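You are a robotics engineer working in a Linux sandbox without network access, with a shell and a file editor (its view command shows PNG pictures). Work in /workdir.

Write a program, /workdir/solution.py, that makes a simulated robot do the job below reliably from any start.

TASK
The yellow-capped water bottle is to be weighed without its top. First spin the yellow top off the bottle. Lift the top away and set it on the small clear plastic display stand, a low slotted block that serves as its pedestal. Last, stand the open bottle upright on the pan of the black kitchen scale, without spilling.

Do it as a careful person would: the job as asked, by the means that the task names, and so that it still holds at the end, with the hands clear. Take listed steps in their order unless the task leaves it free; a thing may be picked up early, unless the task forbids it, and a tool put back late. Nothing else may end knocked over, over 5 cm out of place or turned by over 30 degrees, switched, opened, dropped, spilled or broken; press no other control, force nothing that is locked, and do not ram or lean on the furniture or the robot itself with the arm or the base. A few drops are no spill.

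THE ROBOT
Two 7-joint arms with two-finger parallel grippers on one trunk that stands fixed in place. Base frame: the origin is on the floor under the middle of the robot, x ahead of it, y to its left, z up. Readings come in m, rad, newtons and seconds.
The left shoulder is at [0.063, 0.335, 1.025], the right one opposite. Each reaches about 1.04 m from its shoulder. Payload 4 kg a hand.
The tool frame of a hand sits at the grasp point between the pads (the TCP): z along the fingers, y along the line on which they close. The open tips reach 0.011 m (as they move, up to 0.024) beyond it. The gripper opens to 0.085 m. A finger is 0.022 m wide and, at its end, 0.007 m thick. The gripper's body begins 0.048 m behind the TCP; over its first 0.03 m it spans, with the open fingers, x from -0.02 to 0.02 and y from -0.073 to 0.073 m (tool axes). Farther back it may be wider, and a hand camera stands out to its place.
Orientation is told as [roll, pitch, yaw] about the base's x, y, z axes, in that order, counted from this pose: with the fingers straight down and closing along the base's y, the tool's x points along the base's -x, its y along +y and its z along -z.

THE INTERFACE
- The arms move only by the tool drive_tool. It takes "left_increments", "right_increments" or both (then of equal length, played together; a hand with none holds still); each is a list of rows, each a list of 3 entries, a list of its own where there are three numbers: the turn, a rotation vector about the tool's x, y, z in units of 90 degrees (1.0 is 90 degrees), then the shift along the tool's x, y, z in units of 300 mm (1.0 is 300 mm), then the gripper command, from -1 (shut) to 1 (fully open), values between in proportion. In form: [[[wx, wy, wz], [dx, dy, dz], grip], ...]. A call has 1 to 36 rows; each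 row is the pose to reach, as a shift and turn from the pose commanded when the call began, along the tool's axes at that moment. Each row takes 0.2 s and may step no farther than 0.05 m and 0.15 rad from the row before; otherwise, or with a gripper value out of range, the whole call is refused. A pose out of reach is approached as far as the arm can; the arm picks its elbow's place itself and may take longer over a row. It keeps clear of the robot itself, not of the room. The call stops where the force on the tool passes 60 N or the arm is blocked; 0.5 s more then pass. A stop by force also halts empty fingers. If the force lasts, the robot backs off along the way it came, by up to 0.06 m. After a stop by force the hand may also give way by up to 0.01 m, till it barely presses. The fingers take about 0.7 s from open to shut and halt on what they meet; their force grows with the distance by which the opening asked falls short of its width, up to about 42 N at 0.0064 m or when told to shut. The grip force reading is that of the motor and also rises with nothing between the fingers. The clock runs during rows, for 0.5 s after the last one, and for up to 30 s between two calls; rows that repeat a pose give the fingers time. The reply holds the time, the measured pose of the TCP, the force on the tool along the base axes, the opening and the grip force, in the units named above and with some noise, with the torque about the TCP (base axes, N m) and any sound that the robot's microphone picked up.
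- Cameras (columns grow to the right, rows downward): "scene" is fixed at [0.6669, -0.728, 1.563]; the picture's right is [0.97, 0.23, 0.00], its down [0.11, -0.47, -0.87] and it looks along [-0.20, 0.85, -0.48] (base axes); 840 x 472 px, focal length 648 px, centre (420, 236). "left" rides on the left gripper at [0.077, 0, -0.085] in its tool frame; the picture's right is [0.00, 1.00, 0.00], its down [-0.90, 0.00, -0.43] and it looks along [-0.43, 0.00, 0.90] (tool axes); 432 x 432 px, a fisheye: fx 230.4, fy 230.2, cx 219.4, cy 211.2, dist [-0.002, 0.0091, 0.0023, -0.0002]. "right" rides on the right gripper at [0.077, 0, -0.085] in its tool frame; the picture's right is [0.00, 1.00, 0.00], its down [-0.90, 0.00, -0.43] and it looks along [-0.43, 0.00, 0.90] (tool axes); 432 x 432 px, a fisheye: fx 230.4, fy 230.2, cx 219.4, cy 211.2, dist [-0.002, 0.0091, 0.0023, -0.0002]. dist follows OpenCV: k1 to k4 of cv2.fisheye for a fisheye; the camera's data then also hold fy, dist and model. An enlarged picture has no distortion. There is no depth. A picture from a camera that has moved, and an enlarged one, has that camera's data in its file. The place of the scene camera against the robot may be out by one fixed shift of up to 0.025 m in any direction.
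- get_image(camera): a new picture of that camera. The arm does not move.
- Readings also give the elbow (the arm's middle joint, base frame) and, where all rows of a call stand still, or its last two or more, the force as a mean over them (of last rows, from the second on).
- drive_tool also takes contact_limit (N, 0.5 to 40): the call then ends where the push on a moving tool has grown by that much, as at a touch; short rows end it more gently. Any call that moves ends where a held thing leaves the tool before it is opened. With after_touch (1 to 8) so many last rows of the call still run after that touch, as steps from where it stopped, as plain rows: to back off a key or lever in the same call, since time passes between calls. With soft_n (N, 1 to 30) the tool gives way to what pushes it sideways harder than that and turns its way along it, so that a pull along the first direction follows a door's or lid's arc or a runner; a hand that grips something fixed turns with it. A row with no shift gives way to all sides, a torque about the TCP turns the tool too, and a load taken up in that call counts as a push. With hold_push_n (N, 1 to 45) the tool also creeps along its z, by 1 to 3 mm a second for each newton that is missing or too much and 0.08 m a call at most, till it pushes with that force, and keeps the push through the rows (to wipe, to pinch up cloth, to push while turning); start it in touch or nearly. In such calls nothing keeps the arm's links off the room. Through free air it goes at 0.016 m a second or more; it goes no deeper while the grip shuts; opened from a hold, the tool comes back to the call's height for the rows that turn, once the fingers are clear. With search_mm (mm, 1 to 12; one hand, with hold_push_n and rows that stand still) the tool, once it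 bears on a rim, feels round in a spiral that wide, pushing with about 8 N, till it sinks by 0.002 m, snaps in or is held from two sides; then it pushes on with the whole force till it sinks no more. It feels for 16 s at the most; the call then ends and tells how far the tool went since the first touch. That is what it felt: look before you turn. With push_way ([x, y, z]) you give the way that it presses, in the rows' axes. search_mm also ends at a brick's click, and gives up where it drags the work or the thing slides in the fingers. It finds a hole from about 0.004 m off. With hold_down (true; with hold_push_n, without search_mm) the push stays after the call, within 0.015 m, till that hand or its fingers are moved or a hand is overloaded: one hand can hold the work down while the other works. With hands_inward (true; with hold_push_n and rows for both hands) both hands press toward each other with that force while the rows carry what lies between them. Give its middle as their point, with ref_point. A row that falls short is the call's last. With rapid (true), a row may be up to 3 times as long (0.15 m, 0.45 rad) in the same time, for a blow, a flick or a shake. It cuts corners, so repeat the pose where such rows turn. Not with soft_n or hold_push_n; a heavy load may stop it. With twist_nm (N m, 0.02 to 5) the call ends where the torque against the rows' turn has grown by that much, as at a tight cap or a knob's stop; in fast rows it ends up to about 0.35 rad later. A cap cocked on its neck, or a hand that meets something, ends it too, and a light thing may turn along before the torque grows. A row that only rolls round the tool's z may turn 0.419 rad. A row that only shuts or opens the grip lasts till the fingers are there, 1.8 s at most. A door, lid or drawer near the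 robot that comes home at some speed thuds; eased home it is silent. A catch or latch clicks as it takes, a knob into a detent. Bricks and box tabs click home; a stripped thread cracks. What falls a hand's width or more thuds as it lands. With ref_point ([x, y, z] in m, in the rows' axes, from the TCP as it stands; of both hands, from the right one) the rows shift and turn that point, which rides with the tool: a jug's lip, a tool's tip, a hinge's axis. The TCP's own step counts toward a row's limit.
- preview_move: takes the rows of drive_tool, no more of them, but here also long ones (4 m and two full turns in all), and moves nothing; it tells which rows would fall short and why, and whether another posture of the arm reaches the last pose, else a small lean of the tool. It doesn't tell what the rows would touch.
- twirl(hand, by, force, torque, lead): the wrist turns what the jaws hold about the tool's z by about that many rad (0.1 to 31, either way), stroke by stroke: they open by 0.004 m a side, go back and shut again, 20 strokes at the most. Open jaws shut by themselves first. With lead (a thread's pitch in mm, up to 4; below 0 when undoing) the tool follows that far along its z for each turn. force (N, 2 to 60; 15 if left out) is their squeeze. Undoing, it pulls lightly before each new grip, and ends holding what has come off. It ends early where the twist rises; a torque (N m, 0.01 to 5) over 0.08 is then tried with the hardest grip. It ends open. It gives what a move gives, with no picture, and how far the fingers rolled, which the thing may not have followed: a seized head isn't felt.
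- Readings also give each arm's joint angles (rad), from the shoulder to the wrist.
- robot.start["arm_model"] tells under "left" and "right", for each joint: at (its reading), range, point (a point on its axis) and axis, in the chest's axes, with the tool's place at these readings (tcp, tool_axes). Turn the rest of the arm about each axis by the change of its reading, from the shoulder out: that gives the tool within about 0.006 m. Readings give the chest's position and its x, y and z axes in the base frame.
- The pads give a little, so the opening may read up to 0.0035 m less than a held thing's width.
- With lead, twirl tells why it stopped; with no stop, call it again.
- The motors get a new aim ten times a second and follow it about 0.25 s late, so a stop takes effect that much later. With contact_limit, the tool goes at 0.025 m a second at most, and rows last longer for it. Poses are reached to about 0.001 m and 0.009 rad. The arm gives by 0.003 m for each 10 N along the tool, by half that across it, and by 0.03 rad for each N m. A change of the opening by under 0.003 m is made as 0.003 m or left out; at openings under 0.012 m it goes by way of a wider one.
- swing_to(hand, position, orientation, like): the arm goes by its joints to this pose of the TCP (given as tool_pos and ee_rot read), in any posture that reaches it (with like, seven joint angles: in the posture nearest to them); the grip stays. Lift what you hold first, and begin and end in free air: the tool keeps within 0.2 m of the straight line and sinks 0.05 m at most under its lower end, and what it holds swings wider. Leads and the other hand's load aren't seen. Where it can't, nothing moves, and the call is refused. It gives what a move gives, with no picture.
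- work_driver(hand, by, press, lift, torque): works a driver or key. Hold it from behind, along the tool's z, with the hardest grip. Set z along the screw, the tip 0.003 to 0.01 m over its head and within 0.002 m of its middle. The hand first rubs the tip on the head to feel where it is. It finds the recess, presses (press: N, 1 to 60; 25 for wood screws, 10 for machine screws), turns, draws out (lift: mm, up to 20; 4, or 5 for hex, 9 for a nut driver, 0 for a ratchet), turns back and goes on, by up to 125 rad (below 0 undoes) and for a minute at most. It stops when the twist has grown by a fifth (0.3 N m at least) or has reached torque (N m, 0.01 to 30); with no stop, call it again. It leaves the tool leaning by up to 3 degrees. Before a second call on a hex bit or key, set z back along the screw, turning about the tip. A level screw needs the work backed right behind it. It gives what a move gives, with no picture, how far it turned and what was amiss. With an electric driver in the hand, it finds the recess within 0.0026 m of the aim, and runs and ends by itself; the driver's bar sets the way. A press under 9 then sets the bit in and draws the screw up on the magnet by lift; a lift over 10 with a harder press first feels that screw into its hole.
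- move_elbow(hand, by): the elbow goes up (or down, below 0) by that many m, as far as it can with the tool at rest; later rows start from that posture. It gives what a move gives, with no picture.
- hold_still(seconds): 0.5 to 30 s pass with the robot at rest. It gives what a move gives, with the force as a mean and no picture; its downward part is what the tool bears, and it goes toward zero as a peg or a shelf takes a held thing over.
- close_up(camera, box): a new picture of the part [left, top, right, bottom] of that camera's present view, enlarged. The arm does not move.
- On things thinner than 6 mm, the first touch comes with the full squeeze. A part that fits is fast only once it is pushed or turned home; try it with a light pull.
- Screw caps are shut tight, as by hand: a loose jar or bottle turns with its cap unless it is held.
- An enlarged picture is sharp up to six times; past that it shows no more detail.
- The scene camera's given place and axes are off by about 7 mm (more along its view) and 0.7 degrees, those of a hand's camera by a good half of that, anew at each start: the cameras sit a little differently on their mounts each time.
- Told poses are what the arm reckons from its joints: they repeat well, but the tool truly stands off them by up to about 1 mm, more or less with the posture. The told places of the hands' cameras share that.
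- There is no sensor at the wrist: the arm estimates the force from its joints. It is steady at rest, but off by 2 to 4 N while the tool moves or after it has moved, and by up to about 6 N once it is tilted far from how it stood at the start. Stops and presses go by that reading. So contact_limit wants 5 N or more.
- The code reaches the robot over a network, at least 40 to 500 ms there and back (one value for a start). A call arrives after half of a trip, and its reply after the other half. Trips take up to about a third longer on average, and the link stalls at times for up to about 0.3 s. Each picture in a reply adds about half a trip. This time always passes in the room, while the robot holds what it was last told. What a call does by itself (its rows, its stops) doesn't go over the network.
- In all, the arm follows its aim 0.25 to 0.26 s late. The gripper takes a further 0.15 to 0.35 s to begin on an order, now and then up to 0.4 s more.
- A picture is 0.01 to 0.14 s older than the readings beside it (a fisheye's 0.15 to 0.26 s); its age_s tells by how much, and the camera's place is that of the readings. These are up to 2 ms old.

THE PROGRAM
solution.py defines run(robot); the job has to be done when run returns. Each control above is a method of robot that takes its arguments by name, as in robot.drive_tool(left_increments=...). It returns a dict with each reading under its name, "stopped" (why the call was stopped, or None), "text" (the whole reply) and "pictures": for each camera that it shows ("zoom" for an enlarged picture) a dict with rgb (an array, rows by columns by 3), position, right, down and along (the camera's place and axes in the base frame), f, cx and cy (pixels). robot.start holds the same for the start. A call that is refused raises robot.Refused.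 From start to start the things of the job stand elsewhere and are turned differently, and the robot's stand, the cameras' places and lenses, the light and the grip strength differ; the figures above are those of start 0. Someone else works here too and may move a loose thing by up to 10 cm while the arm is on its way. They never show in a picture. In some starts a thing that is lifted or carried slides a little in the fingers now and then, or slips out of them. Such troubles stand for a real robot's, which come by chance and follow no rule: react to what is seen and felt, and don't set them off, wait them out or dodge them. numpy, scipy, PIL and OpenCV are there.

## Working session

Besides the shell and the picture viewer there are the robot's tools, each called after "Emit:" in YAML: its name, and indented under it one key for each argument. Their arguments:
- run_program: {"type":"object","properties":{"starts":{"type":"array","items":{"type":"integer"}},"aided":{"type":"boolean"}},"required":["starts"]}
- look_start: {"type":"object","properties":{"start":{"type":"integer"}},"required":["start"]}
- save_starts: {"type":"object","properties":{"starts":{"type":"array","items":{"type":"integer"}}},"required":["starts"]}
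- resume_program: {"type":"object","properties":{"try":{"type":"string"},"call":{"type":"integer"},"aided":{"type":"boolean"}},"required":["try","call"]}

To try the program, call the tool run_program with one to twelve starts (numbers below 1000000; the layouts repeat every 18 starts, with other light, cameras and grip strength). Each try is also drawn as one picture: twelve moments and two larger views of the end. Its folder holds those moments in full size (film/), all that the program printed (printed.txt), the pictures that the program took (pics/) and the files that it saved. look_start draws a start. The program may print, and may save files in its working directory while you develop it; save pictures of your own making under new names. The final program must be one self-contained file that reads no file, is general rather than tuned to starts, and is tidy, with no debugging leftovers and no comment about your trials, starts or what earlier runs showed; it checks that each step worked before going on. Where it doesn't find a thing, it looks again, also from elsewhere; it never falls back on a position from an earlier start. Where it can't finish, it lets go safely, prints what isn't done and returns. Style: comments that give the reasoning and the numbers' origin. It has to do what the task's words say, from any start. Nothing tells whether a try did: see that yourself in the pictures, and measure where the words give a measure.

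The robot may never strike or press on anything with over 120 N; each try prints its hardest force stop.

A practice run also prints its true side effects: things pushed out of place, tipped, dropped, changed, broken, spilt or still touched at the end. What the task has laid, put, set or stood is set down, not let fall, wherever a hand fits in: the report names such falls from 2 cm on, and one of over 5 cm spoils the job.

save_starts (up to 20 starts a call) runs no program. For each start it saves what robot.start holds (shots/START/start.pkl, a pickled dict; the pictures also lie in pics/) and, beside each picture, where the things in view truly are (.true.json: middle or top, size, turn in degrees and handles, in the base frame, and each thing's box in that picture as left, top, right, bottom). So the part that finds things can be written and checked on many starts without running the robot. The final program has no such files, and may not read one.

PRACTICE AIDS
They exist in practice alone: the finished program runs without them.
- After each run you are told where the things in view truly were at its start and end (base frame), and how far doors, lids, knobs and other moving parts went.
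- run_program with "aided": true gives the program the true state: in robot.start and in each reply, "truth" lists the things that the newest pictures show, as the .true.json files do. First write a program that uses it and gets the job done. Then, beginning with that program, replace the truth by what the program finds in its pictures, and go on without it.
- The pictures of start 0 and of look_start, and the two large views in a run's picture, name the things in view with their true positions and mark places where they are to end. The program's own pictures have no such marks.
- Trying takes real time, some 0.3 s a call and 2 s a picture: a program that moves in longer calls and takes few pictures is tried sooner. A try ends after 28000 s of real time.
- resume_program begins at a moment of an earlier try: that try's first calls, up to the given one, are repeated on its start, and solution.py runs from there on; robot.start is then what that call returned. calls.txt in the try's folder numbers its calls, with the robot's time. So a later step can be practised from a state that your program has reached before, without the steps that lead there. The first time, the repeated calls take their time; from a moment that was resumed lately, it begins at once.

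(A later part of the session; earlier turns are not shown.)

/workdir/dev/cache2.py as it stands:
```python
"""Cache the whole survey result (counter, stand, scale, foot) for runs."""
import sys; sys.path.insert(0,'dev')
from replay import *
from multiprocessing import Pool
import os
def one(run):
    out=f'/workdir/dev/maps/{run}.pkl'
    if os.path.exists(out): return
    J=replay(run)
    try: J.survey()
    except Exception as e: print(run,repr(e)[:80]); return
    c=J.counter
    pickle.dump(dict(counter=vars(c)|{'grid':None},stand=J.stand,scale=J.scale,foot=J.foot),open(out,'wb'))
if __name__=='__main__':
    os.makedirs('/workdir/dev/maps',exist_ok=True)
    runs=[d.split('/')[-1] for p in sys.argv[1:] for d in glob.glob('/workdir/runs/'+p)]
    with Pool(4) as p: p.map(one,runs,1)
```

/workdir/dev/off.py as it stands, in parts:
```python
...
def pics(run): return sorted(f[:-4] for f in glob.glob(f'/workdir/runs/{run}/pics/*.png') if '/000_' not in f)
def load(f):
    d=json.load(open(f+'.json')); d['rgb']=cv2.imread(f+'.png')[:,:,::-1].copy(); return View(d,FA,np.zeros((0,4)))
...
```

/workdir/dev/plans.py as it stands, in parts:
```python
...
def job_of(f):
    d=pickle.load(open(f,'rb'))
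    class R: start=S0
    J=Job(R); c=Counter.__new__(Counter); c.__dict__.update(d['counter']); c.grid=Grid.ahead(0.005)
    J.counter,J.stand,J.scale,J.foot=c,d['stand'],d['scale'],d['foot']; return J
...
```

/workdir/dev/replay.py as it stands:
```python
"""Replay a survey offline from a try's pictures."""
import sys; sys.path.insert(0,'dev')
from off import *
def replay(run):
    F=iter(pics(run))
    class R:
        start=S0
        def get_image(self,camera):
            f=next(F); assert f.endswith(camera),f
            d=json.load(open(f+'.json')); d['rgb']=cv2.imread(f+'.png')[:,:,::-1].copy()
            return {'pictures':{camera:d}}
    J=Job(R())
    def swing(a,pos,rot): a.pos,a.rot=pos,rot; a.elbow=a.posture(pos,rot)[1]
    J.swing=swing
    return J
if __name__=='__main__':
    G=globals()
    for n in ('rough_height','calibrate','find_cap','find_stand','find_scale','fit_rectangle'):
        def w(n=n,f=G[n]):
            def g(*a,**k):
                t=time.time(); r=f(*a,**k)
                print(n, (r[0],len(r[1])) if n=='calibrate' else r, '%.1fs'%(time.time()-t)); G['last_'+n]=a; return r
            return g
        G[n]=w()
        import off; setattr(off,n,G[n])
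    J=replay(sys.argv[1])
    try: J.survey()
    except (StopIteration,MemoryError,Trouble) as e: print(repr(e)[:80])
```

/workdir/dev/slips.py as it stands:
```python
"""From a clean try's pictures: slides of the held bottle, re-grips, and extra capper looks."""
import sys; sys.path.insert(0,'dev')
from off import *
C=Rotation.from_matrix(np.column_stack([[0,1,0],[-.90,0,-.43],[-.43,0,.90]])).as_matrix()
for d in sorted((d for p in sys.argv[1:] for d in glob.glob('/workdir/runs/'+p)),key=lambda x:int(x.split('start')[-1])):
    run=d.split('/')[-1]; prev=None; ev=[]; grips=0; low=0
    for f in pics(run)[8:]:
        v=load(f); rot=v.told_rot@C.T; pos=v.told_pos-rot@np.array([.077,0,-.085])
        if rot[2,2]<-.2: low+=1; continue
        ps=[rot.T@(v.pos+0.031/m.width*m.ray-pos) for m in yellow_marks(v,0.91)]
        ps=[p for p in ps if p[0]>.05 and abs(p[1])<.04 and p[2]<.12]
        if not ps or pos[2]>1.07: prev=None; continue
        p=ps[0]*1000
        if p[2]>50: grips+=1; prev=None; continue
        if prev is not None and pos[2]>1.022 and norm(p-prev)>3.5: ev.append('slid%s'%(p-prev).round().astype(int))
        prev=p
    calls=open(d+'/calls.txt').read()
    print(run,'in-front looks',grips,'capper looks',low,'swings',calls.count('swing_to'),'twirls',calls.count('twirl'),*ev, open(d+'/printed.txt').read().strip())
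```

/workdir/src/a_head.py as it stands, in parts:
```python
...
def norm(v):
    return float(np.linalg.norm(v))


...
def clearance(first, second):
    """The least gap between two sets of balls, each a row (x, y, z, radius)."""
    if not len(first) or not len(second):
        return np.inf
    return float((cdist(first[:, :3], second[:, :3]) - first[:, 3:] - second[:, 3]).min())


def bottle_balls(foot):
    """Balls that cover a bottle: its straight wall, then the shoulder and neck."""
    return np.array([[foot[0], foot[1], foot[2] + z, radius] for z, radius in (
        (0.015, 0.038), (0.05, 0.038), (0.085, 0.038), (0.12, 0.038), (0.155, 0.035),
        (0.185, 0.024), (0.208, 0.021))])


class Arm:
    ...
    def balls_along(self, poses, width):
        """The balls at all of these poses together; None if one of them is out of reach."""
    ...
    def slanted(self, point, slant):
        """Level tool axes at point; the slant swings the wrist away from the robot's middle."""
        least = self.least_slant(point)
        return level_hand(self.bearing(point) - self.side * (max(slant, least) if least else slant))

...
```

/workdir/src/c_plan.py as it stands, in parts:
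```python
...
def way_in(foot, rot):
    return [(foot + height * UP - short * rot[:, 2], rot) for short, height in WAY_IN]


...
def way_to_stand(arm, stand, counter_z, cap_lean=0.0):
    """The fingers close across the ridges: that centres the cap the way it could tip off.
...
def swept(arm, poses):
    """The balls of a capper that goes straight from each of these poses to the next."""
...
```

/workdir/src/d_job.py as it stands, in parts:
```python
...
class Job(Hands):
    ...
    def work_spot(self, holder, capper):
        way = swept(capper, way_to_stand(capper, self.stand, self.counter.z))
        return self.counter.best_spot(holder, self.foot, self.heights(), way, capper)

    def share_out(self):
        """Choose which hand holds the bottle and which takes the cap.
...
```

View /workdir/dev/m.png

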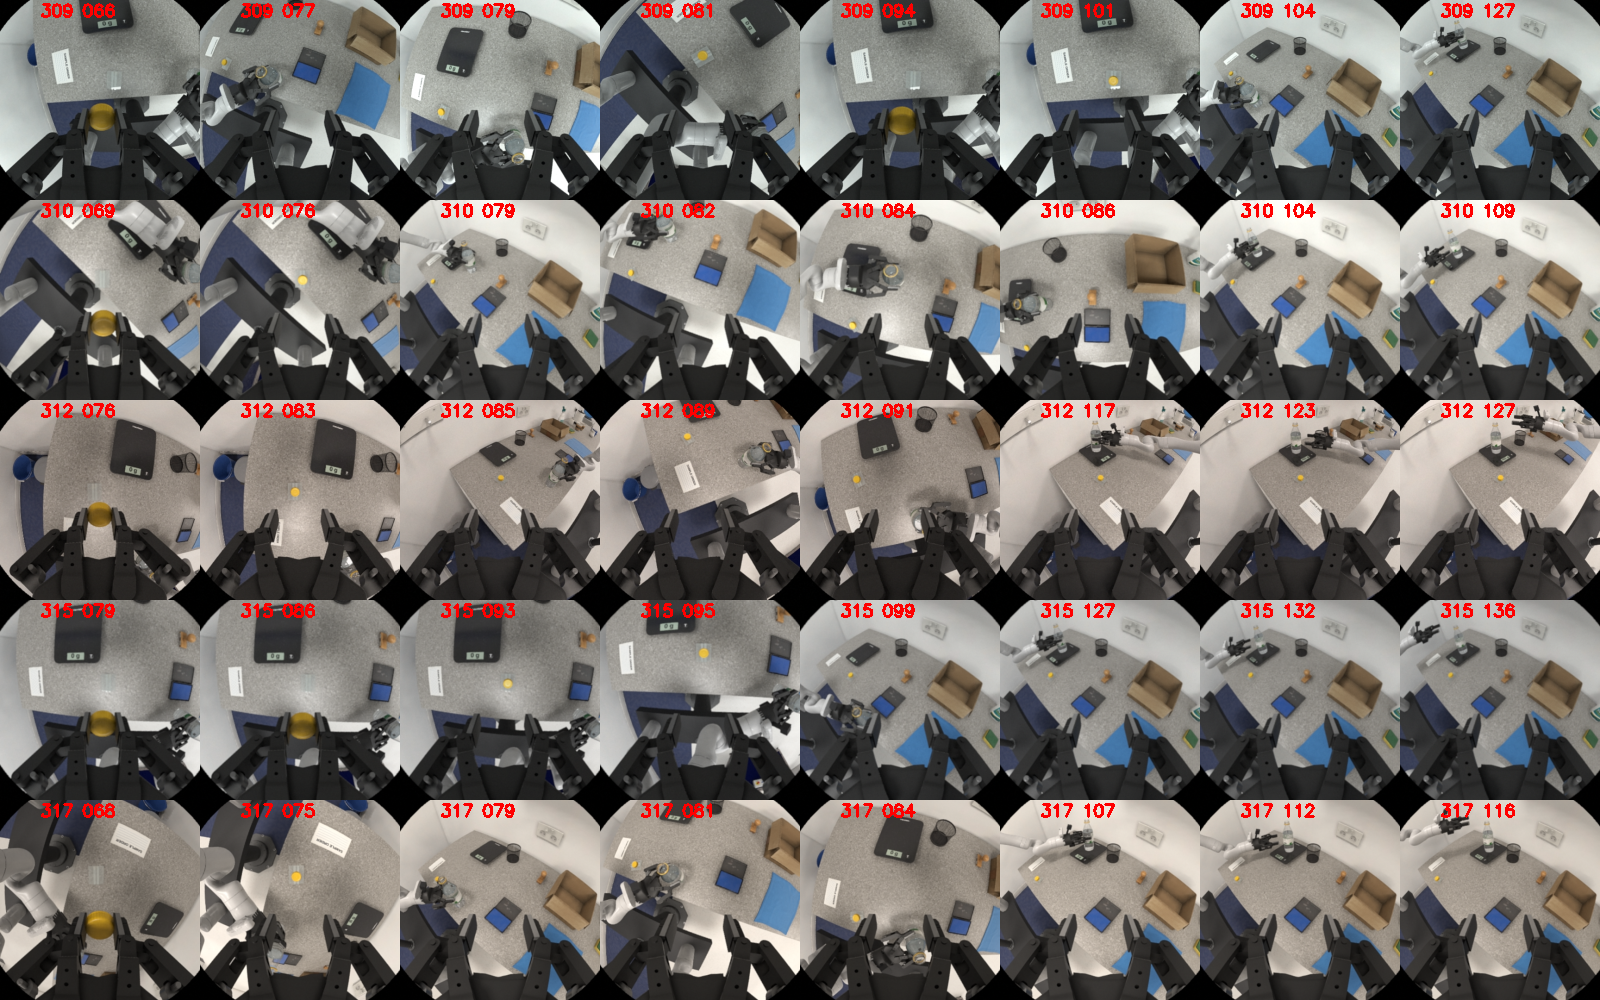

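Emit:
run_program:
  starts: [327,328,329,330,331,332,333,334,335,336,337,338]

```text
start 327: the program ran to its end; ended at 193 s after 93 calls; force stops 0; side effects: none; picture: runs/032_start327/film.png
truly, at the start (base frame, m): water bottle middle [0.484, -0.121, 1.016], turned 64.0 degrees; lid middle [0.484, -0.121, 1.12], turned 64.0 degrees; slotted display stand middle [0.446, 0.133, 0.917], turned 172.0 degrees; kitchen scale pan top [0.743, 0.13, 0.928], turned -90.0 degrees; ink pad middle [0.558, -0.28, 0.918], turned -90.0 degrees; index card middle [0.52, 0.32, 0.911], turned 180.0 degrees; kitchen scale tare button middle [0.639, 0.075, 0.929], slid to -0.0 (shut 0.0, open 0.002)
truly, at the end (base frame, m): water bottle middle [0.739, 0.131, 1.034], turned 121.0 degrees; lid middle [0.446, 0.134, 0.93], turned -24.0 degrees; slotted display stand middle [0.446, 0.133, 0.917], turned 172.0 degrees; kitchen scale pan top [0.743, 0.13, 0.928], turned -90.0 degrees; kitchen scale middle [0.725, 0.13, 0.919], turned -90.0 degrees; index card middle [0.52, 0.32, 0.911], turned 180.0 degrees; top left service counter drawer middle [0.625, 0.121, 0.778], slid to 0.0 (shut 0.0, open 0.475); microfibre cloth middle [0.529, -0.602, 0.913], its own corners [[0.4, -0.461, 0.913], [0.387, -0.721, 0.913], [0.65, -0.737, 0.913], [0.663, -0.477, 0.913]], 100% lying open; ink pad middle [0.558, -0.28, 0.918], turned -90.0 degrees; pen pot middle [0.878, -0.09, 0.959], turned -90.0 degrees
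truly, parts that move: kitchen scale tare button slides from 0 (shut) to 2 (open) mm: -0 at the start, -0 to -0 on the way, -0 at the end; socket switch turns from -7 (shut) to 7 (open) degrees: -7 at the start, -7 to -7 on the way, -7 at the end; top left service counter drawer slides from 0 (shut) to 475 (open) mm: 0 at the start, 0 to 0 on the way, 0 at the end; second left service counter drawer slides from 0 (shut) to 475 (open) mm: 0 at the start, 0 to 0 on the way, 0 at the end; second socket switch turns from -7 (shut) to 7 (open) degrees: 7 at the start, 7 to 7 on the way, 7 at the end

start 328: the program ran to its end; ended at 177 s after 89 calls; force stops 0; side effects: none; picture: runs/032_start328/film.png
truly, at the start (base frame, m): water bottle middle [0.501, -0.101, 1.016], turned 59.0 degrees; lid middle [0.501, -0.101, 1.12], turned 59.0 degrees; slotted display stand middle [0.411, 0.083, 0.917], turned 47.0 degrees; kitchen scale pan top [0.672, 0.13, 0.928], turned -90.0 degrees; kitchen scale tare button middle [0.568, 0.075, 0.929], slid to -0.0 (shut 0.0, open 0.002); ink pad middle [0.558, -0.28, 0.918], turned -90.0 degrees; index card middle [0.52, 0.32, 0.911], turned 180.0 degrees; kitchen scale middle [0.654, 0.13, 0.919], turned -90.0 degrees
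truly, at the end (base frame, m): water bottle middle [0.668, 0.131, 1.034], turned 110.0 degrees; lid middle [0.413, 0.085, 0.93], turned -7.0 degrees; slotted display stand middle [0.411, 0.083, 0.917], turned 47.0 degrees; kitchen scale pan top [0.672, 0.13, 0.928], turned -90.0 degrees; kitchen scale tare button middle [0.568, 0.075, 0.929], slid to -0.0 (shut 0.0, open 0.002); kitchen scale middle [0.654, 0.13, 0.919], turned -90.0 degrees; index card middle [0.52, 0.32, 0.911], turned 180.0 degrees; microfibre cloth middle [0.529, -0.602, 0.913], its own corners [[0.4, -0.461, 0.913], [0.387, -0.721, 0.913], [0.65, -0.737, 0.913], [0.663, -0.477, 0.913]], 100% lying open; ink pad middle [0.558, -0.28, 0.918], turned -90.0 degrees
truly, parts that move: kitchen scale tare button slides from 0 (shut) to 2 (open) mm: -0 at the start, -0 to -0 on the way, -0 at the end; socket switch turns from -7 (shut) to 7 (open) degrees: -7 at the start, -7 to -7 on the way, -7 at the end; second socket switch turns from -7 (shut) to 7 (open) degrees: 7 at the start, 7 to 7 on the way, 7 at the end

start 329: the program ran to its end; ended at 180 s after 93 calls; force stops 0; side effects: none; picture: runs/032_start329/film.png
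truly, at the start (base frame, m): water bottle middle [0.754, -0.129, 1.016], turned -106.0 degrees; lid middle [0.754, -0.129, 1.12], turned -106.0 degrees; slotted display stand middle [0.705, 0.0, 0.917], turned -19.0 degrees; kitchen scale pan top [0.846, 0.159, 0.928], turned -90.0 degrees; index card middle [0.52, 0.27, 0.911], turned 180.0 degrees; ink pad middle [0.558, -0.33, 0.918], turned -90.0 degrees
truly, at the end (base frame, m): water bottle middle [0.841, 0.159, 1.034], turned -86.0 degrees; lid middle [0.707, -0.002, 0.93], turned 98.0 degrees; slotted display stand middle [0.705, 0.0, 0.917], turned -19.0 degrees; kitchen scale pan top [0.846, 0.159, 0.928], turned -90.0 degrees; kitchen scale tare button middle [0.742, 0.104, 0.929], slid to -0.0 (shut 0.0, open 0.002); kitchen scale middle [0.828, 0.159, 0.919], turned -90.0 degrees; index card middle [0.52, 0.27, 0.911], turned 180.0 degrees; ink pad middle [0.558, -0.33, 0.918], turned -90.0 degrees; microfibre cloth middle [0.529, -0.652, 0.913], its own corners [[0.4, -0.511, 0.913], [0.387, -0.771, 0.913], [0.65, -0.787, 0.913], [0.663, -0.527, 0.913]], 100% lying open; pen pot middle [0.878, -0.14, 0.959], turned -90.0 degrees
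truly, parts that move: kitchen scale tare button slides from 0 (shut) to 2 (open) mm: -0 at the start, -0 to -0 on the way, -0 at the end; socket switch turns from -7 (shut) to 7 (open) degrees: -7 at the start, -7 to -7 on the way, -7 at the end; second socket switch turns from -7 (shut) to 7 (open) degrees: 7 at the start, 7 to 7 on the way, 7 at the end

start 330: the program ran to its end; ended at 191 s after 100 calls; force stops 0; side effects: none; picture: runs/032_start330/film.png
truly, at the start (base frame, m): water bottle middle [0.668, -0.148, 1.016], turned 16.0 degrees; lid middle [0.668, -0.148, 1.12], turned 16.0 degrees; slotted display stand middle [0.695, 0.254, 0.917], turned -171.0 degrees; kitchen scale pan top [0.898, 0.13, 0.928], turned -90.0 degrees; ink pad middle [0.558, -0.28, 0.918], turned -90.0 degrees; index card middle [0.52, 0.32, 0.911], turned 180.0 degrees
truly, at the end (base frame, m): water bottle middle [0.888, 0.128, 1.034], turned 53.0 degrees; lid middle [0.697, 0.255, 0.93], turned 19.0 degrees; slotted display stand middle [0.695, 0.254, 0.917], turned -171.0 degrees; kitchen scale pan top [0.898, 0.13, 0.928], turned -90.0 degrees; kitchen scale tare button middle [0.794, 0.075, 0.929], slid to -0.0 (shut 0.0, open 0.002); kitchen scale middle [0.88, 0.13, 0.919], turned -90.0 degrees; pen pot middle [0.878, -0.09, 0.959], turned -90.0 degrees; socket switch middle [0.983, -0.216, 1.147], turned to -7.0 degrees (shut -7.0, open 7.0); second socket switch middle [0.983, -0.245, 1.147], turned to 7.0 degrees (shut -7.0, open 7.0); index card middle [0.52, 0.32, 0.911], turned 180.0 degrees; rubber stamp middle [0.902, -0.26, 0.949], turned 180.0 degrees
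truly, parts that move: kitchen scale tare button slides from 0 (shut) to 2 (open) mm: -0 at the start, -0 to -0 on the way, -0 at the end; socket switch turns from -7 (shut) to 7 (open) degrees: -7 at the start, -7 to -7 on the way, -7 at the end; second socket switch turns from -7 (shut) to 7 (open) degrees: 7 at the start, 7 to 7 on the way, 7 at the end

start 331: the program ran to its end; ended at 200 s after 96 calls; force stops 0; side effects: bottle/cap on the floor; picture: runs/032_start331/film.png
truly, at the start (base frame, m): water bottle middle [0.707, -0.131, 1.016], turned 53.0 degrees; lid middle [0.707, -0.131, 1.12], turned 53.0 degrees; slotted display stand middle [0.518, -0.045, 0.917], turned 140.0 degrees; kitchen scale pan top [0.896, 0.216, 0.928], turned -90.0 degrees; ink pad middle [0.608, -0.28, 0.918], turned -90.0 degrees; index card middle [0.57, 0.32, 0.911], turned 180.0 degrees
truly, at the end (base frame, m): water bottle middle [0.735, -0.158, 1.016], turned 26.0 degrees; slotted display stand middle [0.518, -0.045, 0.917], turned 140.0 degrees; kitchen scale pan top [0.896, 0.216, 0.928], turned -90.0 degrees; pen pot middle [0.928, -0.09, 0.959], turned -90.0 degrees; rubber stamp middle [0.9, -0.174, 0.949], turned 180.0 degrees; kitchen scale tare button middle [0.792, 0.161, 0.929], slid to -0.0 (shut 0.0, open 0.002); ink pad middle [0.608, -0.28, 0.918], turned -90.0 degrees; socket switch middle [1.033, -0.216, 1.147], turned to -7.0 degrees (shut -7.0, open 7.0); second socket switch middle [1.033, -0.245, 1.147], turned to 7.0 degrees (shut -7.0, open 7.0); kitchen scale middle [0.878, 0.216, 0.919], turned -90.0 degrees; microfibre cloth middle [0.579, -0.602, 0.913], its own corners [[0.45, -0.461, 0.913],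 [0.437, -0.721, 0.913], [0.7, -0.737, 0.913], [0.713, -0.477, 0.913]], 100% lying open
truly, parts that move: kitchen scale tare button slides from 0 (shut) to 2 (open) mm: -0 at the start, -0 to -0 on the way, -0 at the end; socket switch turns from -7 (shut) to 7 (open) degrees: -7 at the start, -7 to -7 on the way, -7 at the end; second socket switch turns from -7 (shut) to 7 (open) degrees: 7 at the start, 7 to 7 on the way, 7 at the end; top left service counter drawer slides from 0 (shut) to 475 (open) mm: 0 at the start, 0 to 0 on the way, 0 at the end
Stopped because the cap is nowhere to be seen. Not done: set the cap on the stand; stand the bottle on the scale.

start 332: the program ran to its end; ended at 189 s after 93 calls; force stops 0; side effects: none; picture: runs/032_start332/film.png
truly, at the start (base frame, m): water bottle middle [0.76, -0.072, 1.016], turned 47.0 degrees; lid middle [0.76, -0.072, 1.12], turned 47.0 degrees; slotted display stand middle [0.637, 0.034, 0.917], turned -2.0 degrees; kitchen scale pan top [0.852, 0.13, 0.928], turned -90.0 degrees; ink pad middle [0.608, -0.28, 0.918], turned -90.0 degrees; index card middle [0.57, 0.32, 0.911], turned 180.0 degrees
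truly, at the end (base frame, m): water bottle middle [0.848, 0.131, 1.034], turned 61.0 degrees; lid middle [0.636, 0.032, 0.93], turned -121.0 degrees; slotted display stand middle [0.637, 0.034, 0.917], turned -2.0 degrees; kitchen scale pan top [0.852, 0.13, 0.928], turned -90.0 degrees; kitchen scale tare button middle [0.748, 0.075, 0.929], slid to -0.0 (shut 0.0, open 0.002); kitchen scale middle [0.834, 0.13, 0.919], turned -90.0 degrees; index card middle [0.57, 0.32, 0.911], turned 180.0 degrees; pen pot middle [0.928, -0.09, 0.959], turned -90.0 degrees; microfibre cloth middle [0.579, -0.602, 0.913], its own corners [[0.45, -0.461, 0.913], [0.437, -0.721, 0.913], [0.7, -0.737, 0.913], [0.713, -0.477, 0.913]], 100% lying open; ink pad middle [0.608, -0.28, 0.918], turned -90.0 degrees
truly, parts that move: kitchen scale tare button slides from 0 (shut) to 2 (open) mm: -0 at the start, -0 to -0 on the way, -0 at the end; socket switch turns from -7 (shut) to 7 (open) degrees: -7 at the start, -7 to -7 on the way, -7 at the end; second socket switch turns from -7 (shut) to 7 (open) degrees: 7 at the start, 7 to 7 on the way, 7 at the end

start 333: the program ran to its end; ended at 210 s after 109 calls; force stops 0; side effects: none; picture: runs/032_start333/film.png
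truly, at the start (base frame, m): water bottle middle [0.709, -0.183, 1.016], turned 134.0 degrees; lid middle [0.709, -0.183, 1.12], turned 134.0 degrees; slotted display stand middle [0.527, 0.015, 0.917], turned 3.0 degrees; kitchen scale pan top [0.72, 0.13, 0.928], turned -90.0 degrees; ink pad middle [0.558, -0.28, 0.918], turned -90.0 degrees; kitchen scale tare button middle [0.616, 0.075, 0.929], slid to -0.0 (shut 0.0, open 0.002); index card middle [0.52, 0.32, 0.911], turned -180.0 degrees
truly, at the end (base frame, m): water bottle middle [0.721, 0.126, 1.034], turned 169.0 degrees; lid middle [0.528, 0.015, 0.93], turned -156.0 degrees; slotted display stand middle [0.527, 0.015, 0.917], turned 3.0 degrees; kitchen scale pan top [0.72, 0.13, 0.928], turned -90.0 degrees; kitchen scale tare button middle [0.616, 0.075, 0.929], slid to -0.0 (shut 0.0, open 0.002); kitchen scale middle [0.702, 0.13, 0.919], turned -90.0 degrees; index card middle [0.52, 0.32, 0.911], turned -180.0 degrees; microfibre cloth middle [0.529, -0.602, 0.913], its own corners [[0.401, -0.461, 0.913], [0.388, -0.72, 0.913], [0.65, -0.737, 0.913], [0.663, -0.477, 0.913]], 100% lying open; ink pad middle [0.558, -0.28, 0.918], turned -90.0 degrees; pen pot middle [0.878, -0.09, 0.959], turned -90.0 degrees
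truly, parts that move: kitchen scale tare button slides from 0 (shut) to 2 (open) mm: -0 at the start, -0 to -0 on the way, -0 at the end; socket switch turns from -7 (shut) to 7 (open) degrees: -7 at the start, -7 to -7 on the way, -7 at the end; second socket switch turns from -7 (shut) to 7 (open) degrees: 7 at the start, 7 to 7 on the way, 7 at the end

start 334: the program ran to its end; ended at 250 s after 108 calls; force stops 0; side effects: none; picture: runs/032_start334/film.png
truly, at the start (base frame, m): water bottle middle [0.711, -0.17, 1.016], turned -81.0 degrees; lid middle [0.711, -0.17, 1.12], turned -81.0 degrees; slotted display stand middle [0.422, -0.094, 0.917], turned 28.0 degrees; kitchen scale pan top [0.784, 0.13, 0.928], turned -90.0 degrees; ink pad middle [0.558, -0.28, 0.918], turned -90.0 degrees; kitchen scale tare button middle [0.68, 0.075, 0.929], slid to -0.0 (shut 0.0, open 0.002); index card middle [0.52, 0.32, 0.911], turned 180.0 degrees
truly, at the end (base frame, m): water bottle middle [0.784, 0.127, 1.034], turned -28.0 degrees; lid middle [0.421, -0.095, 0.93], turned -75.0 degrees; slotted display stand middle [0.422, -0.094, 0.917], turned 28.0 degrees; kitchen scale pan top [0.784, 0.13, 0.928], turned -90.0 degrees; kitchen scale tare button middle [0.68, 0.075, 0.929], slid to -0.0 (shut 0.0, open 0.002); kitchen scale middle [0.766, 0.13, 0.919], turned -90.0 degrees; pen pot middle [0.878, -0.09, 0.959], turned -90.0 degrees; socket switch middle [0.983, -0.216, 1.147], turned to -7.0 degrees (shut -7.0, open 7.0); index card middle [0.52, 0.32, 0.911], turned 180.0 degrees; rubber stamp middle [0.788, -0.26, 0.949], turned 180.0 degrees; top left service counter drawer middle [0.625, 0.121, 0.778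], slid to 0.0 (shut 0.0, open 0.475); second socket switch middle [0.983, -0.245, 1.147], turned to 7.0 degrees (shut -7.0, open 7.0)
truly, parts that move: kitchen scale tare button slides from 0 (shut) to 2 (open) mm: -0 at the start, -0 to -0 on the way, -0 at the end; socket switch turns from -7 (shut) to 7 (open) degrees: -7 at the start, -7 to -7 on the way, -7 at the end; second socket switch turns from -7 (shut) to 7 (open) degrees: 7 at the start, 7 to 7 on the way, 7 at the end; top left service counter drawer slides from 0 (shut) to 475 (open) mm: 0 at the start, 0 to 0 on the way, 0 at the end; second left service counter drawer slides from 0 (shut) to 475 (open) mm: 0 at the start, 0 to 0 on the way, 0 at the end

start 335: the program ran to its end; ended at 208 s after 100 calls; force stops 0; side effects: none; picture: runs/032_start335/film.png
truly, at the start (base frame, m): water bottle middle [0.456, -0.096, 1.016], turned 120.0 degrees; lid middle [0.456, -0.096, 1.12], turned 120.0 degrees; slotted display stand middle [0.453, 0.064, 0.917], turned -69.0 degrees; kitchen scale pan top [0.846, -0.024, 0.928], turned -90.0 degrees; index card middle [0.52, 0.22, 0.911], turned 180.0 degrees; ink pad middle [0.558, -0.38, 0.918], turned -90.0 degrees
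truly, at the end (base frame, m): water bottle middle [0.84, -0.021, 1.034], turned 160.0 degrees; lid middle [0.455, 0.062, 0.93], turned 132.0 degrees; slotted display stand middle [0.453, 0.064, 0.917], turned -69.0 degrees; kitchen scale pan top [0.846, -0.024, 0.928], turned -90.0 degrees; kitchen scale middle [0.828, -0.024, 0.919], turned -90.0 degrees; kitchen scale tare button middle [0.742, -0.079, 0.929], slid to -0.0 (shut 0.0, open 0.002); pen pot middle [0.878, -0.19, 0.959], turned -90.0 degrees; ink pad middle [0.558, -0.38, 0.918], turned -90.0 degrees; index card middle [0.52, 0.22, 0.911], turned 180.0 degrees; socket switch middle [0.983, -0.316, 1.147], turned to -7.0 degrees (shut -7.0, open 7.0); microfibre cloth middle [0.529, -0.702, 0.913], its own corners [[0.4, -0.561, 0.913], [0.387, -0.821, 0.913], [0.65, -0.837, 0.913], [0.663, -0.577, 0.913]], 100% lying open; second socket switch middle [0.983, -0.345, 1.147], turned to 7.0 degrees (shut -7.0, open 7.0)
truly, parts that move: kitchen scale tare button slides from 0 (shut) to 2 (open) mm: -0 at the start, -0 to -0 on the way, -0 at the end; top left service counter drawer slides from 0 (shut) to 475 (open) mm: 0 at the start, 0 to 0 on the way, 0 at the end; second left service counter drawer slides from 0 (shut) to 475 (open) mm: 0 at the start, 0 to 0 on the way, 0 at the end; socket switch turns from -7 (shut) to 7 (open) degrees: -7 at the start, -7 to -7 on the way, -7 at the end; second socket switch turns from -7 (shut) to 7 (open) degrees: 7 at the start, 7 to 7 on the way, 7 at the end

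start 336: the program ran to its end; ended at 172 s after 87 calls; force stops 0; side effects: none; picture: runs/032_start336/film.png
truly, at the start (base frame, m): water bottle middle [0.503, -0.131, 1.016], turned 126.0 degrees; lid middle [0.503, -0.131, 1.12], turned 126.0 degrees; slotted display stand middle [0.656, -0.053, 0.917], turned -2.0 degrees; kitchen scale pan top [0.735, 0.13, 0.928], turned -90.0 degrees; ink pad middle [0.558, -0.28, 0.918], turned -90.0 degrees; kitchen scale tare button middle [0.631, 0.075, 0.929], slid to -0.0 (shut 0.0, open 0.002); index card middle [0.52, 0.32, 0.911], turned 180.0 degrees
truly, at the end (base frame, m): water bottle middle [0.734, 0.129, 1.034], turned 155.0 degrees; lid middle [0.657, -0.054, 0.93], turned 9.0 degrees; slotted display stand middle [0.656, -0.053, 0.917], turned -2.0 degrees; kitchen scale pan top [0.735, 0.13, 0.928], turned -90.0 degrees; kitchen scale tare button middle [0.631, 0.075, 0.929], slid to -0.0 (shut 0.0, open 0.002); kitchen scale middle [0.717, 0.13, 0.919], turned -90.0 degrees; index card middle [0.52, 0.32, 0.911], turned 180.0 degrees; microfibre cloth middle [0.529, -0.602, 0.913], its own corners [[0.4, -0.461, 0.913], [0.387, -0.721, 0.913], [0.65, -0.737, 0.913], [0.663, -0.477, 0.913]], 100% lying open; ink pad middle [0.558, -0.28, 0.918], turned -90.0 degrees; pen pot middle [0.878, -0.09, 0.959], turned -90.0 degrees
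truly, parts that move: kitchen scale tare button slides from 0 (shut) to 2 (open) mm: -0 at the start, -0 to -0 on the way, -0 at the end; socket switch turns from -7 (shut) to 7 (open) degrees: -7 at the start, -7 to -7 on the way, -7 at the end; second socket switch turns from -7 (shut) to 7 (open) degrees: 7 at the start, 7 to 7 on the way, 7 at the end

start 337: the program ran to its end; ended at 183 s after 105 calls; force stops 0; side effects: none; picture: runs/032_start337/film.png
truly, at the start (base frame, m): water bottle middle [0.575, -0.103, 1.016], turned 124.0 degrees; lid middle [0.575, -0.103, 1.12], turned 124.0 degrees; slotted display stand middle [0.594, -0.016, 0.917], turned 174.0 degrees; kitchen scale pan top [0.896, 0.139, 0.928], turned -90.0 degrees; index card middle [0.57, 0.27, 0.911], turned 180.0 degrees; ink pad middle [0.608, -0.33, 0.918], turned -90.0 degrees
truly, at the end (base frame, m): water bottle middle [0.888, 0.142, 1.034], turned 146.0 degrees; lid middle [0.596, -0.016, 0.93], turned 172.0 degrees; slotted display stand middle [0.594, -0.016, 0.917], turned 174.0 degrees; kitchen scale pan top [0.896, 0.139, 0.928], turned -90.0 degrees; kitchen scale tare button middle [0.792, 0.084, 0.929], slid to -0.0 (shut 0.0, open 0.002); kitchen scale middle [0.878, 0.139, 0.919], turned -90.0 degrees; index card middle [0.57, 0.27, 0.911], turned 180.0 degrees; ink pad middle [0.608, -0.33, 0.918], turned -90.0 degrees; pen pot middle [0.928, -0.14, 0.959], turned -90.0 degrees; microfibre cloth middle [0.579, -0.652, 0.913], its own corners [[0.45, -0.511, 0.913], [0.437, -0.771, 0.913], [0.7, -0.787, 0.913], [0.713, -0.527, 0.913]], 100% lying open
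truly, parts that move: kitchen scale tare button slides from 0 (shut) to 2 (open) mm: -0 at the start, -0 to -0 on the way, -0 at the end; socket switch turns from -7 (shut) to 7 (open) degrees: -7 at the start, -7 to -7 on the way, -7 at the end; second socket switch turns from -7 (shut) to 7 (open) degrees: 7 at the start, 7 to 7 on the way, 7 at the end

start 338: the program ran to its end; ended at 206 s after 95 calls; force stops 0; side effects: none; picture: runs/032_start338/film.png
truly, at the start (base frame, m): water bottle middle [0.68, -0.089, 1.016], turned -154.0 degrees; lid middle [0.68, -0.089, 1.12], turned -154.0 degrees; slotted display stand middle [0.519, 0.12, 0.917], turned -138.0 degrees; kitchen scale pan top [0.846, 0.14, 0.928], turned -90.0 degrees; ink pad middle [0.558, -0.23, 0.918], turned -90.0 degrees; index card middle [0.52, 0.37, 0.911], turned 180.0 degrees
truly, at the end (base frame, m): water bottle middle [0.842, 0.14, 1.034], turned -133.0 degrees; lid middle [0.52, 0.12, 0.93], turned -91.0 degrees; slotted display stand middle [0.519, 0.12, 0.917], turned -138.0 degrees; kitchen scale pan top [0.846, 0.14, 0.928], turned -90.0 degrees; kitchen scale tare button middle [0.742, 0.085, 0.929], slid to -0.0 (shut 0.0, open 0.002); kitchen scale middle [0.828, 0.14, 0.919], turned -90.0 degrees; pen pot middle [0.878, -0.04, 0.959], turned -90.0 degrees; microfibre cloth middle [0.529, -0.552, 0.913], its own corners [[0.4, -0.411, 0.913], [0.387, -0.671, 0.913], [0.65, -0.687, 0.913], [0.663, -0.427, 0.913]], 100% lying open; index card middle [0.52, 0.37, 0.911], turned 180.0 degrees; socket switch middle [0.983, -0.166, 1.147], turned to -7.0 degrees (shut -7.0, open 7.0); ink pad middle [0.558, -0.23, 0.918], turned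 -90.0 degrees; second socket switch middle [0.983, -0.195, 1.147], turned to 7.0 degrees (shut -7.0, open 7.0)
truly, parts that move: kitchen scale tare button slides from 0 (shut) to 2 (open) mm: -0 at the start, -0 to -0 on the way, -0 at the end; socket switch turns from -7 (shut) to 7 (open) degrees: -7 at the start, -7 to -7 on the way, -7 at the end; second socket switch turns from -7 (shut) to 7 (open) degrees: 7 at the start, 7 to 7 on the way, 7 at the end
```

```bash
cd /workdir; OMP_NUM_THREADS=1 python3 dev/slips.py '032_*'; awk '{printf "%s:%s:%s ", $1,$2,substr($4,1,5)}' runs/032_start331/calls.txt | cut -c600-; cat > dev/t24.py <<'EOF'
import sys; sys.path.insert(0,'dev')
from off import *
run=sys.argv[1]; a,b=int(sys.argv[2]),int(sys.argv[3]); row=[]
C=Rotation.from_matrix(np.column_stack([[0,1,0],[-.90,0,-.43],[-.43,0,.90]])).as_matrix()
for f in pics(run)[a:b]:
    v=load(f); rot=v.told_rot@C.T; pos=v.told_pos-rot@np.array([.077,0,-.085]); print(f.split('/')[-1],pos)
    im=cv2.resize(cv2.imread(f+'.png'),(300,300),interpolation=cv2.INTER_AREA); cv2.putText(im,f.split('/')[-1],(80,18),0,.6,(0,0,255),2); row.append(im)
row+=[row[0]*0]*(-len(row)%5)
cv2.imwrite('dev/m.png',np.vstack([np.hstack(row[i:i+5]) for i in range(0,len(row),5)]))
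EOF
python3 dev/t24.py 032_start331 19 34
```

```text
032_start327 in-front looks 3 capper looks 8 swings 9 twirls 1 
032_start328 in-front looks 3 capper looks 8 swings 9 twirls 1 
032_start329 in-front looks 3 capper looks 8 swings 9 twirls 1 
032_start330 in-front looks 3 capper looks 10 swings 12 twirls 1 
032_start331 in-front looks 2 capper looks 7 swings 14 twirls 1 slid[-19   0   2] Stopped because the cap is nowhere to be seen. Not done: set the cap on the stand; stand the bottle on the scale.
032_start332 in-front looks 3 capper looks 8 swings 9 twirls 1 
032_start333 in-front looks 4 capper looks 9 swings 9 twirls 1 slid[-19   1  -2] slid[-7  0 -3] 
032_start334 in-front looks 3 capper looks 10 swings 12 twirls 1 
032_start335 in-front looks 3 capper looks 10 swings 12 twirls 1 
032_start336 in-front looks 3 capper looks 8 swings 9 twirls 1 
032_start337 in-front looks 4 capper looks 8 swings 9 twirls 1 slid[-11   0   1] 
032_start338 in-front looks 3 capper looks 8 swings 9 twirls 1 
t_i 45:82.8:drive 46:83.0:get_i 47:85.5:drive 48:85.6:get_i 49:87.4:drive 50:87.5:get_i 51:89.3:drive 52:90.2:drive 53:93.4:drive 54:93.5:get_i 55:98.9:drive 56:99.0:get_i 57:101.0:drive 58:102.0:drive 59:104.3:drive 60:105.3:drive 61:106.8:drive 62:108.4:drive 63:136.5:twirl 64:138.9:drive 65:142.2:drive 66:145.0:drive 67:149.7:get_i 68:151.2:drive 69:151.3:get_i 70:153.9:drive 71:154.0:get_i 72:157.3:drive 73:157.5:get_i 74:159.8:drive 75:160.0:get_i 76:161.9:drive 77:165.5:drive 78:167.2:drive 79:167.3:get_i 80:169.1:drive 81:173.4:drive 82:177.6:swing 83:177.8:get_i 84:180.6:swing 85:180.8:get_i 86:182.9:swing 87:183.1:get_i 88:185.7:swing 89:185.8:get_i 90:191.4:swing 91:191.5:get_i 92:192.9:drive 93:194.1:drive 94:196.1:drive 95:198.0:drive 96:199.6:drive 
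056_left [ 0.645 -0.111  1.028]
058_left [ 0.575 -0.122  1.028]
060_left [ 0.554 -0.155  1.028]
065_right [ 0.554 -0.159  1.175]
068_right [ 0.555 -0.16   1.176]
082_left [ 0.554 -0.155  1.02 ]
084_left [ 0.554 -0.155  1.032]
087_left [ 0.609 -0.111  1.032]
089_left [ 0.67  -0.145  1.034]
091_left [ 0.735 -0.155  1.031]
096_left [ 0.735 -0.154  1.02 ]
101_right [ 0.4   -0.3    1.259]
103_right [ 0.561 -0.1    1.229]
105_right [ 0.62 -0.3   1.24]
107_right [ 0.42  -0.019  1.229]
```

View /workdir/runs/032_start331/film.png

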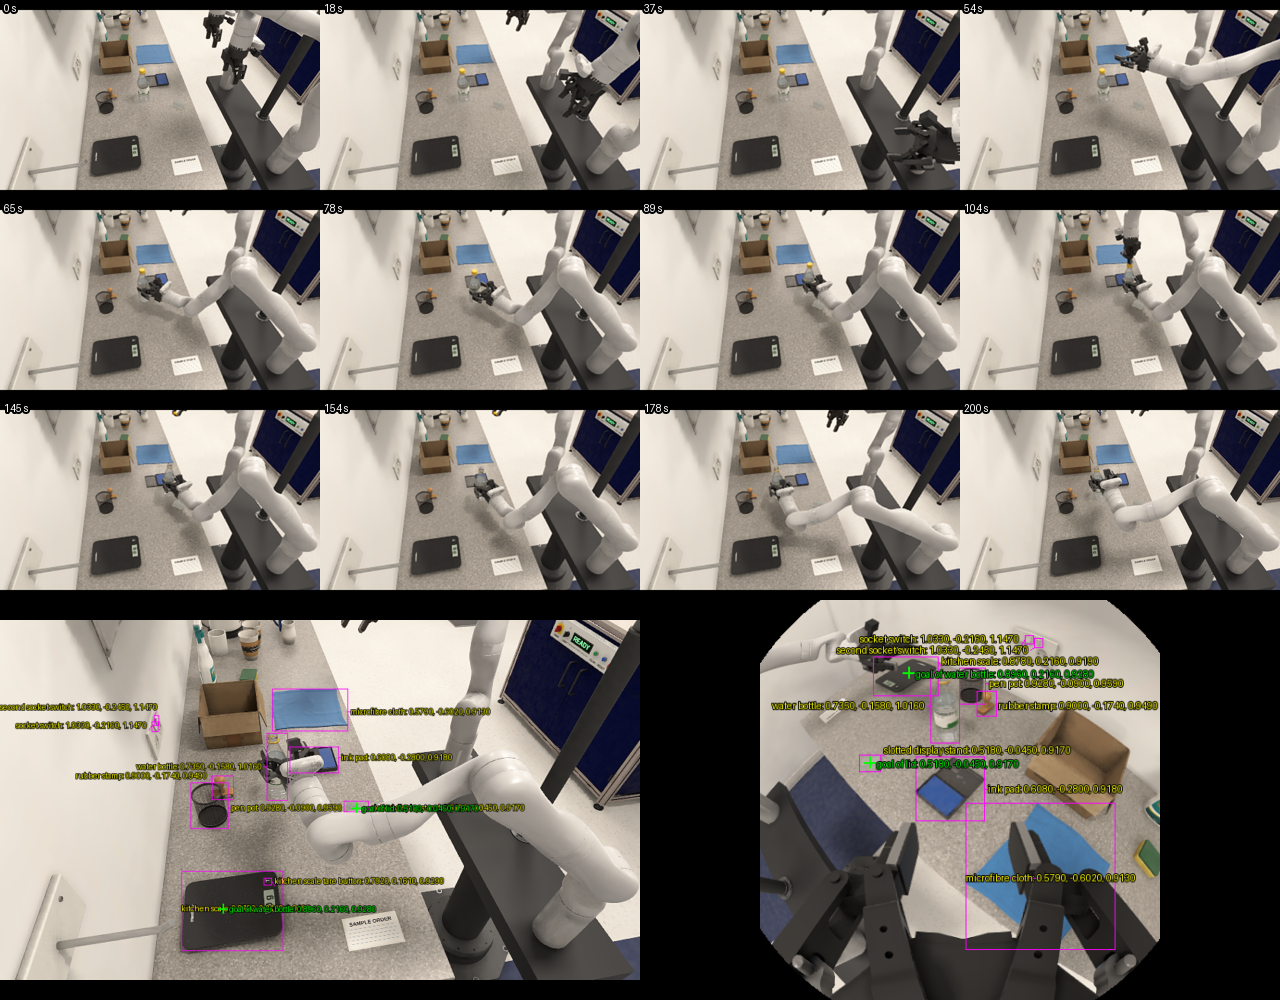

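View /workdir/dev/m.png

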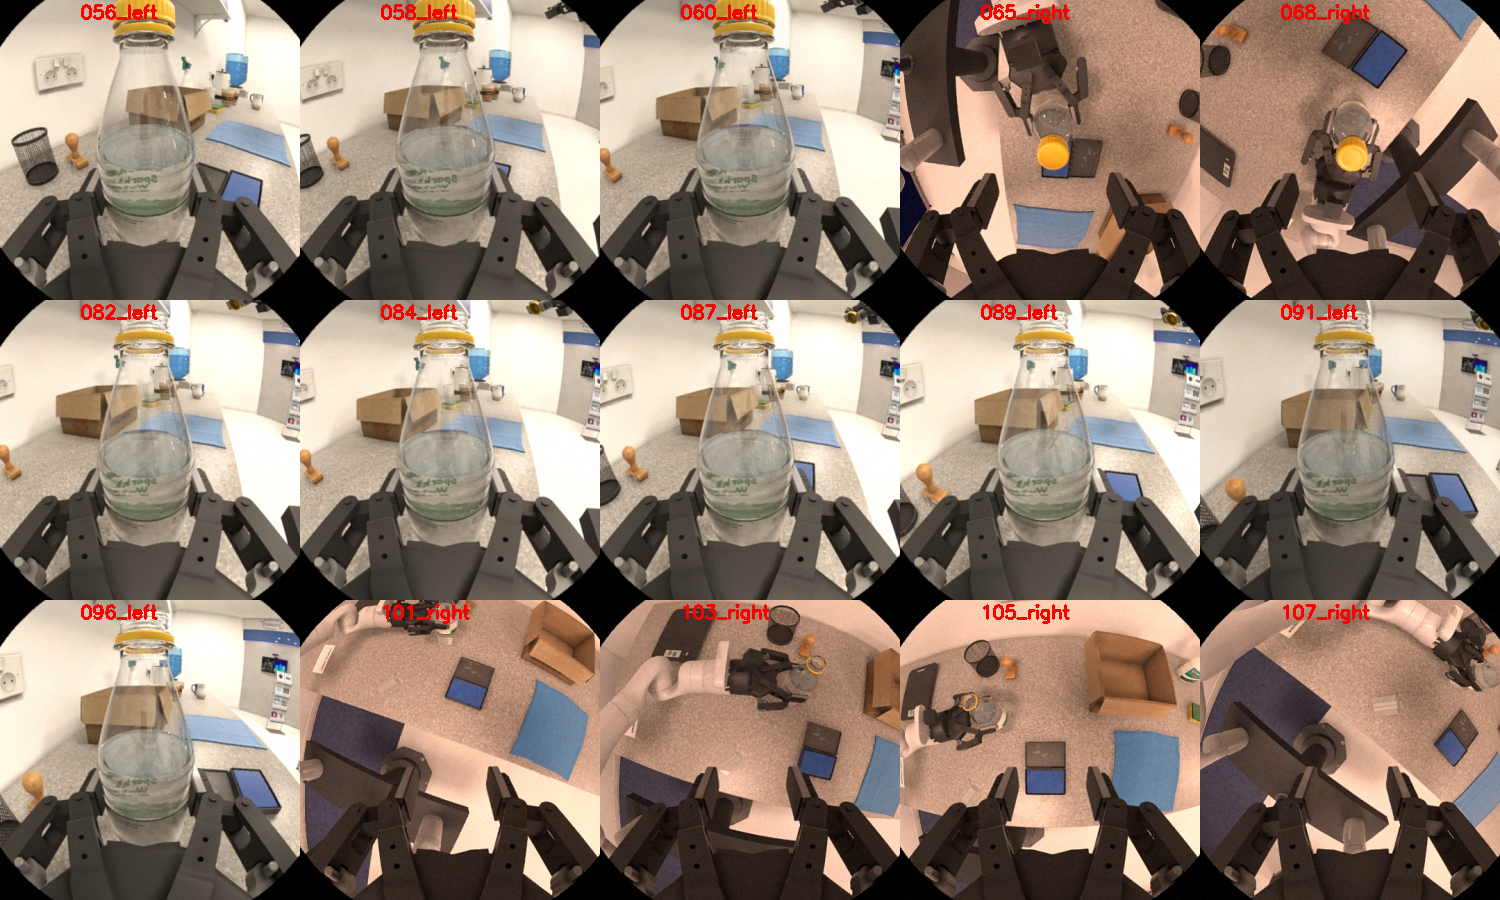

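```bash
cd /workdir && OMP_NUM_THREADS=1 OPENBLAS_NUM_THREADS=1 timeout 560 python3 dev/cache2.py '030_*' '031_*' '032_*'; cat > dev/plans3.py <<'EOF'
import sys; sys.path.insert(0,'dev')
from plans import *
for f in sorted(glob.glob('/workdir/dev/maps/*.pkl'),key=lambda f:(int(f.split('start')[1][:-4])%18,f)):
    J=job_of(f); n=int(f.split('start')[1][:-4]); c=J.counter
    J.share_out(); h,k=J.holder,J.capper
    w,spot,sl=J.work_spot(h,k); way=swept(k,way_to_stand(k,J.stand,c.z))
    rot=h.slanted(spot,sl); b=h.balls_along(way_in(spot,rot)[-1:],0.06)
    print('%d:%d%s %.2f (%.2f %.2f) gap%.3f d%.2f;'%(n%18,n,h.name[0],w,spot[0],spot[1],clearance(np.vstack([b,bottle_balls(spot)]),way),norm((spot-J.stand[0])[:2])),end=' ',flush=True)
EOF
```

```text
(no output)
```

```bash
cd /workdir && OMP_NUM_THREADS=1 timeout 560 python3 dev/plans3.py
```

```text
0:216l 0.07 (0.42 -0.11) gap0.035 d0.31; 0:306l 0.07 (0.42 -0.12) gap0.035 d0.31; 0:324l 0.05 (0.42 -0.11) gap0.037 d0.31; 1:217l 0.77 (0.45 -0.17) gap0.044 d0.23; 1:307l 0.38 (0.45 -0.17) gap0.042 d0.23; 1:325l 0.38 (0.45 -0.17) gap0.043 d0.23; 2:200l 0.19 (0.42 -0.28) gap0.030 d0.27; 2:308l 0.19 (0.42 -0.28) gap0.030 d0.27; 2:326l 0.23 (0.43 -0.28) gap0.030 d0.27; 3:201l 0.18 (0.45 -0.17) gap0.044 d0.31; 3:309l 0.18 (0.45 -0.17) gap0.044 d0.31; 3:327l 0.18 (0.45 -0.17) gap0.043 d0.31; 4:202l 0.24 (0.45 -0.17) gap0.036 d0.26; 4:310l 0.63 (0.50 -0.10) gap-0.046 d0.20; 4:328l 0.22 (0.45 -0.17) gap0.038 d0.26; 5:203l 0.30 (0.57 -0.20) gap0.061 d0.25; 5:311l 0.30 (0.57 -0.20) gap0.060 d0.25; 5:329l 0.30 (0.57 -0.20) gap0.061 d0.25; 6:204r 0.37 (0.48 0.02) gap0.219 d0.32; 6:312r 0.38 (0.50 0.05) gap0.186 d0.29; 6:330r 0.38 (0.50 0.05) gap0.188 d0.29; 7:205l 0.46 (0.47 -0.23) gap0.031 d0.20; 7:313l 0.60 (0.48 -0.34) gap0.067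 d0.30; 7:331l 0.87 (0.56 -0.16) gap-0.076 d0.12; 8:206l 0.33 (0.56 -0.16) gap0.053 d0.21; 8:314l 0.33 (0.56 -0.16) gap0.054 d0.21; 8:332l 0.69 (0.53 -0.13) gap0.027 d0.20; 9:207l 0.37 (0.45 -0.17) gap0.055 d0.21; 9:315l 0.53 (0.42 -0.31) gap0.104 d0.34; 9:333l 0.37 (0.45 -0.17) gap0.053 d0.20; 10:100l 0.75 (0.44 0.02) gap0.012 d0.11; 10:208r 0.60 (0.50 0.17) gap0.031 d0.27; 10:316r 0.54 (0.47 0.17) gap0.039 d0.27; 10:334r 0.53 (0.47 0.17) gap0.040 d0.27; 11:101l 0.19 (0.45 -0.17) gap0.047 d0.24; 11:209l 0.19 (0.45 -0.17) gap0.046 d0.24; 11:317l 0.19 (0.45 -0.17) gap0.045 d0.24; 11:335l 0.19 (0.45 -0.17) gap0.046 d0.24; 12:102l 0.01 (0.50 -0.13) gap0.063 d0.17; 12:210l 0.01 (0.50 -0.13) gap0.063 d0.17; 12:300l 0.01 (0.50 -0.13) gap0.063 d0.17; 12:318l 0.01 (0.50 -0.13) gap0.063 d0.17; 12:336l 0.01 (0.50 -0.13) gap0.063 d0.17; 13:103l 0.36 (0.50 -0.23) gap0.086 d0.24; 13:211l 0.72 (0.48 -0.25) gap0.037 d0.26; 13:301l 0.22 (0.48 -0.16) gap0.055 d0.18; 13:319l 0.43 (0.47 -0.34) gap0.095 d0.35; 13:337l 0.22 (0.48 -0.16) gap0.056 d0.18; 14:104l 0.73 (0.42 -0.23) gap0.069 d0.37; 14:212l 0.38 (0.42 -0.16) gap0.060 d0.30; 14:302l 0.36 (0.44 -0.14) gap0.046 d0.28; 14:320l 0.80 (0.44 -0.16) gap0.054 d0.29; 14:338l 0.36 (0.44 -0.14) gap0.046 d0.28; 15:105l 0.46 (0.53 -0.22) gap0.054 d0.21; 15:213l 0.42 (0.54 -0.22) gap0.052 d0.20; 15:303l 0.45 (0.50 -0.07) gap0.060 d0.19; 15:321l 0.41 (0.53 -0.20) gap0.054 d0.20; 16:214l 0.01 (0.50 -0.14) gap0.055 d0.18; 16:304l 0.01 (0.50 -0.15) gap0.056 d0.18; 16:322l 0.01 (0.50 -0.14) gap0.056 d0.18; 17:215r 0.23 (0.48 0.02) gap0.107 d0.24; 17:305r 0.26 (0.50 0.05) gap0.073 d0.20; 17:323r 0.23 (0.48 0.02) gap0.107 d0.24; 
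```

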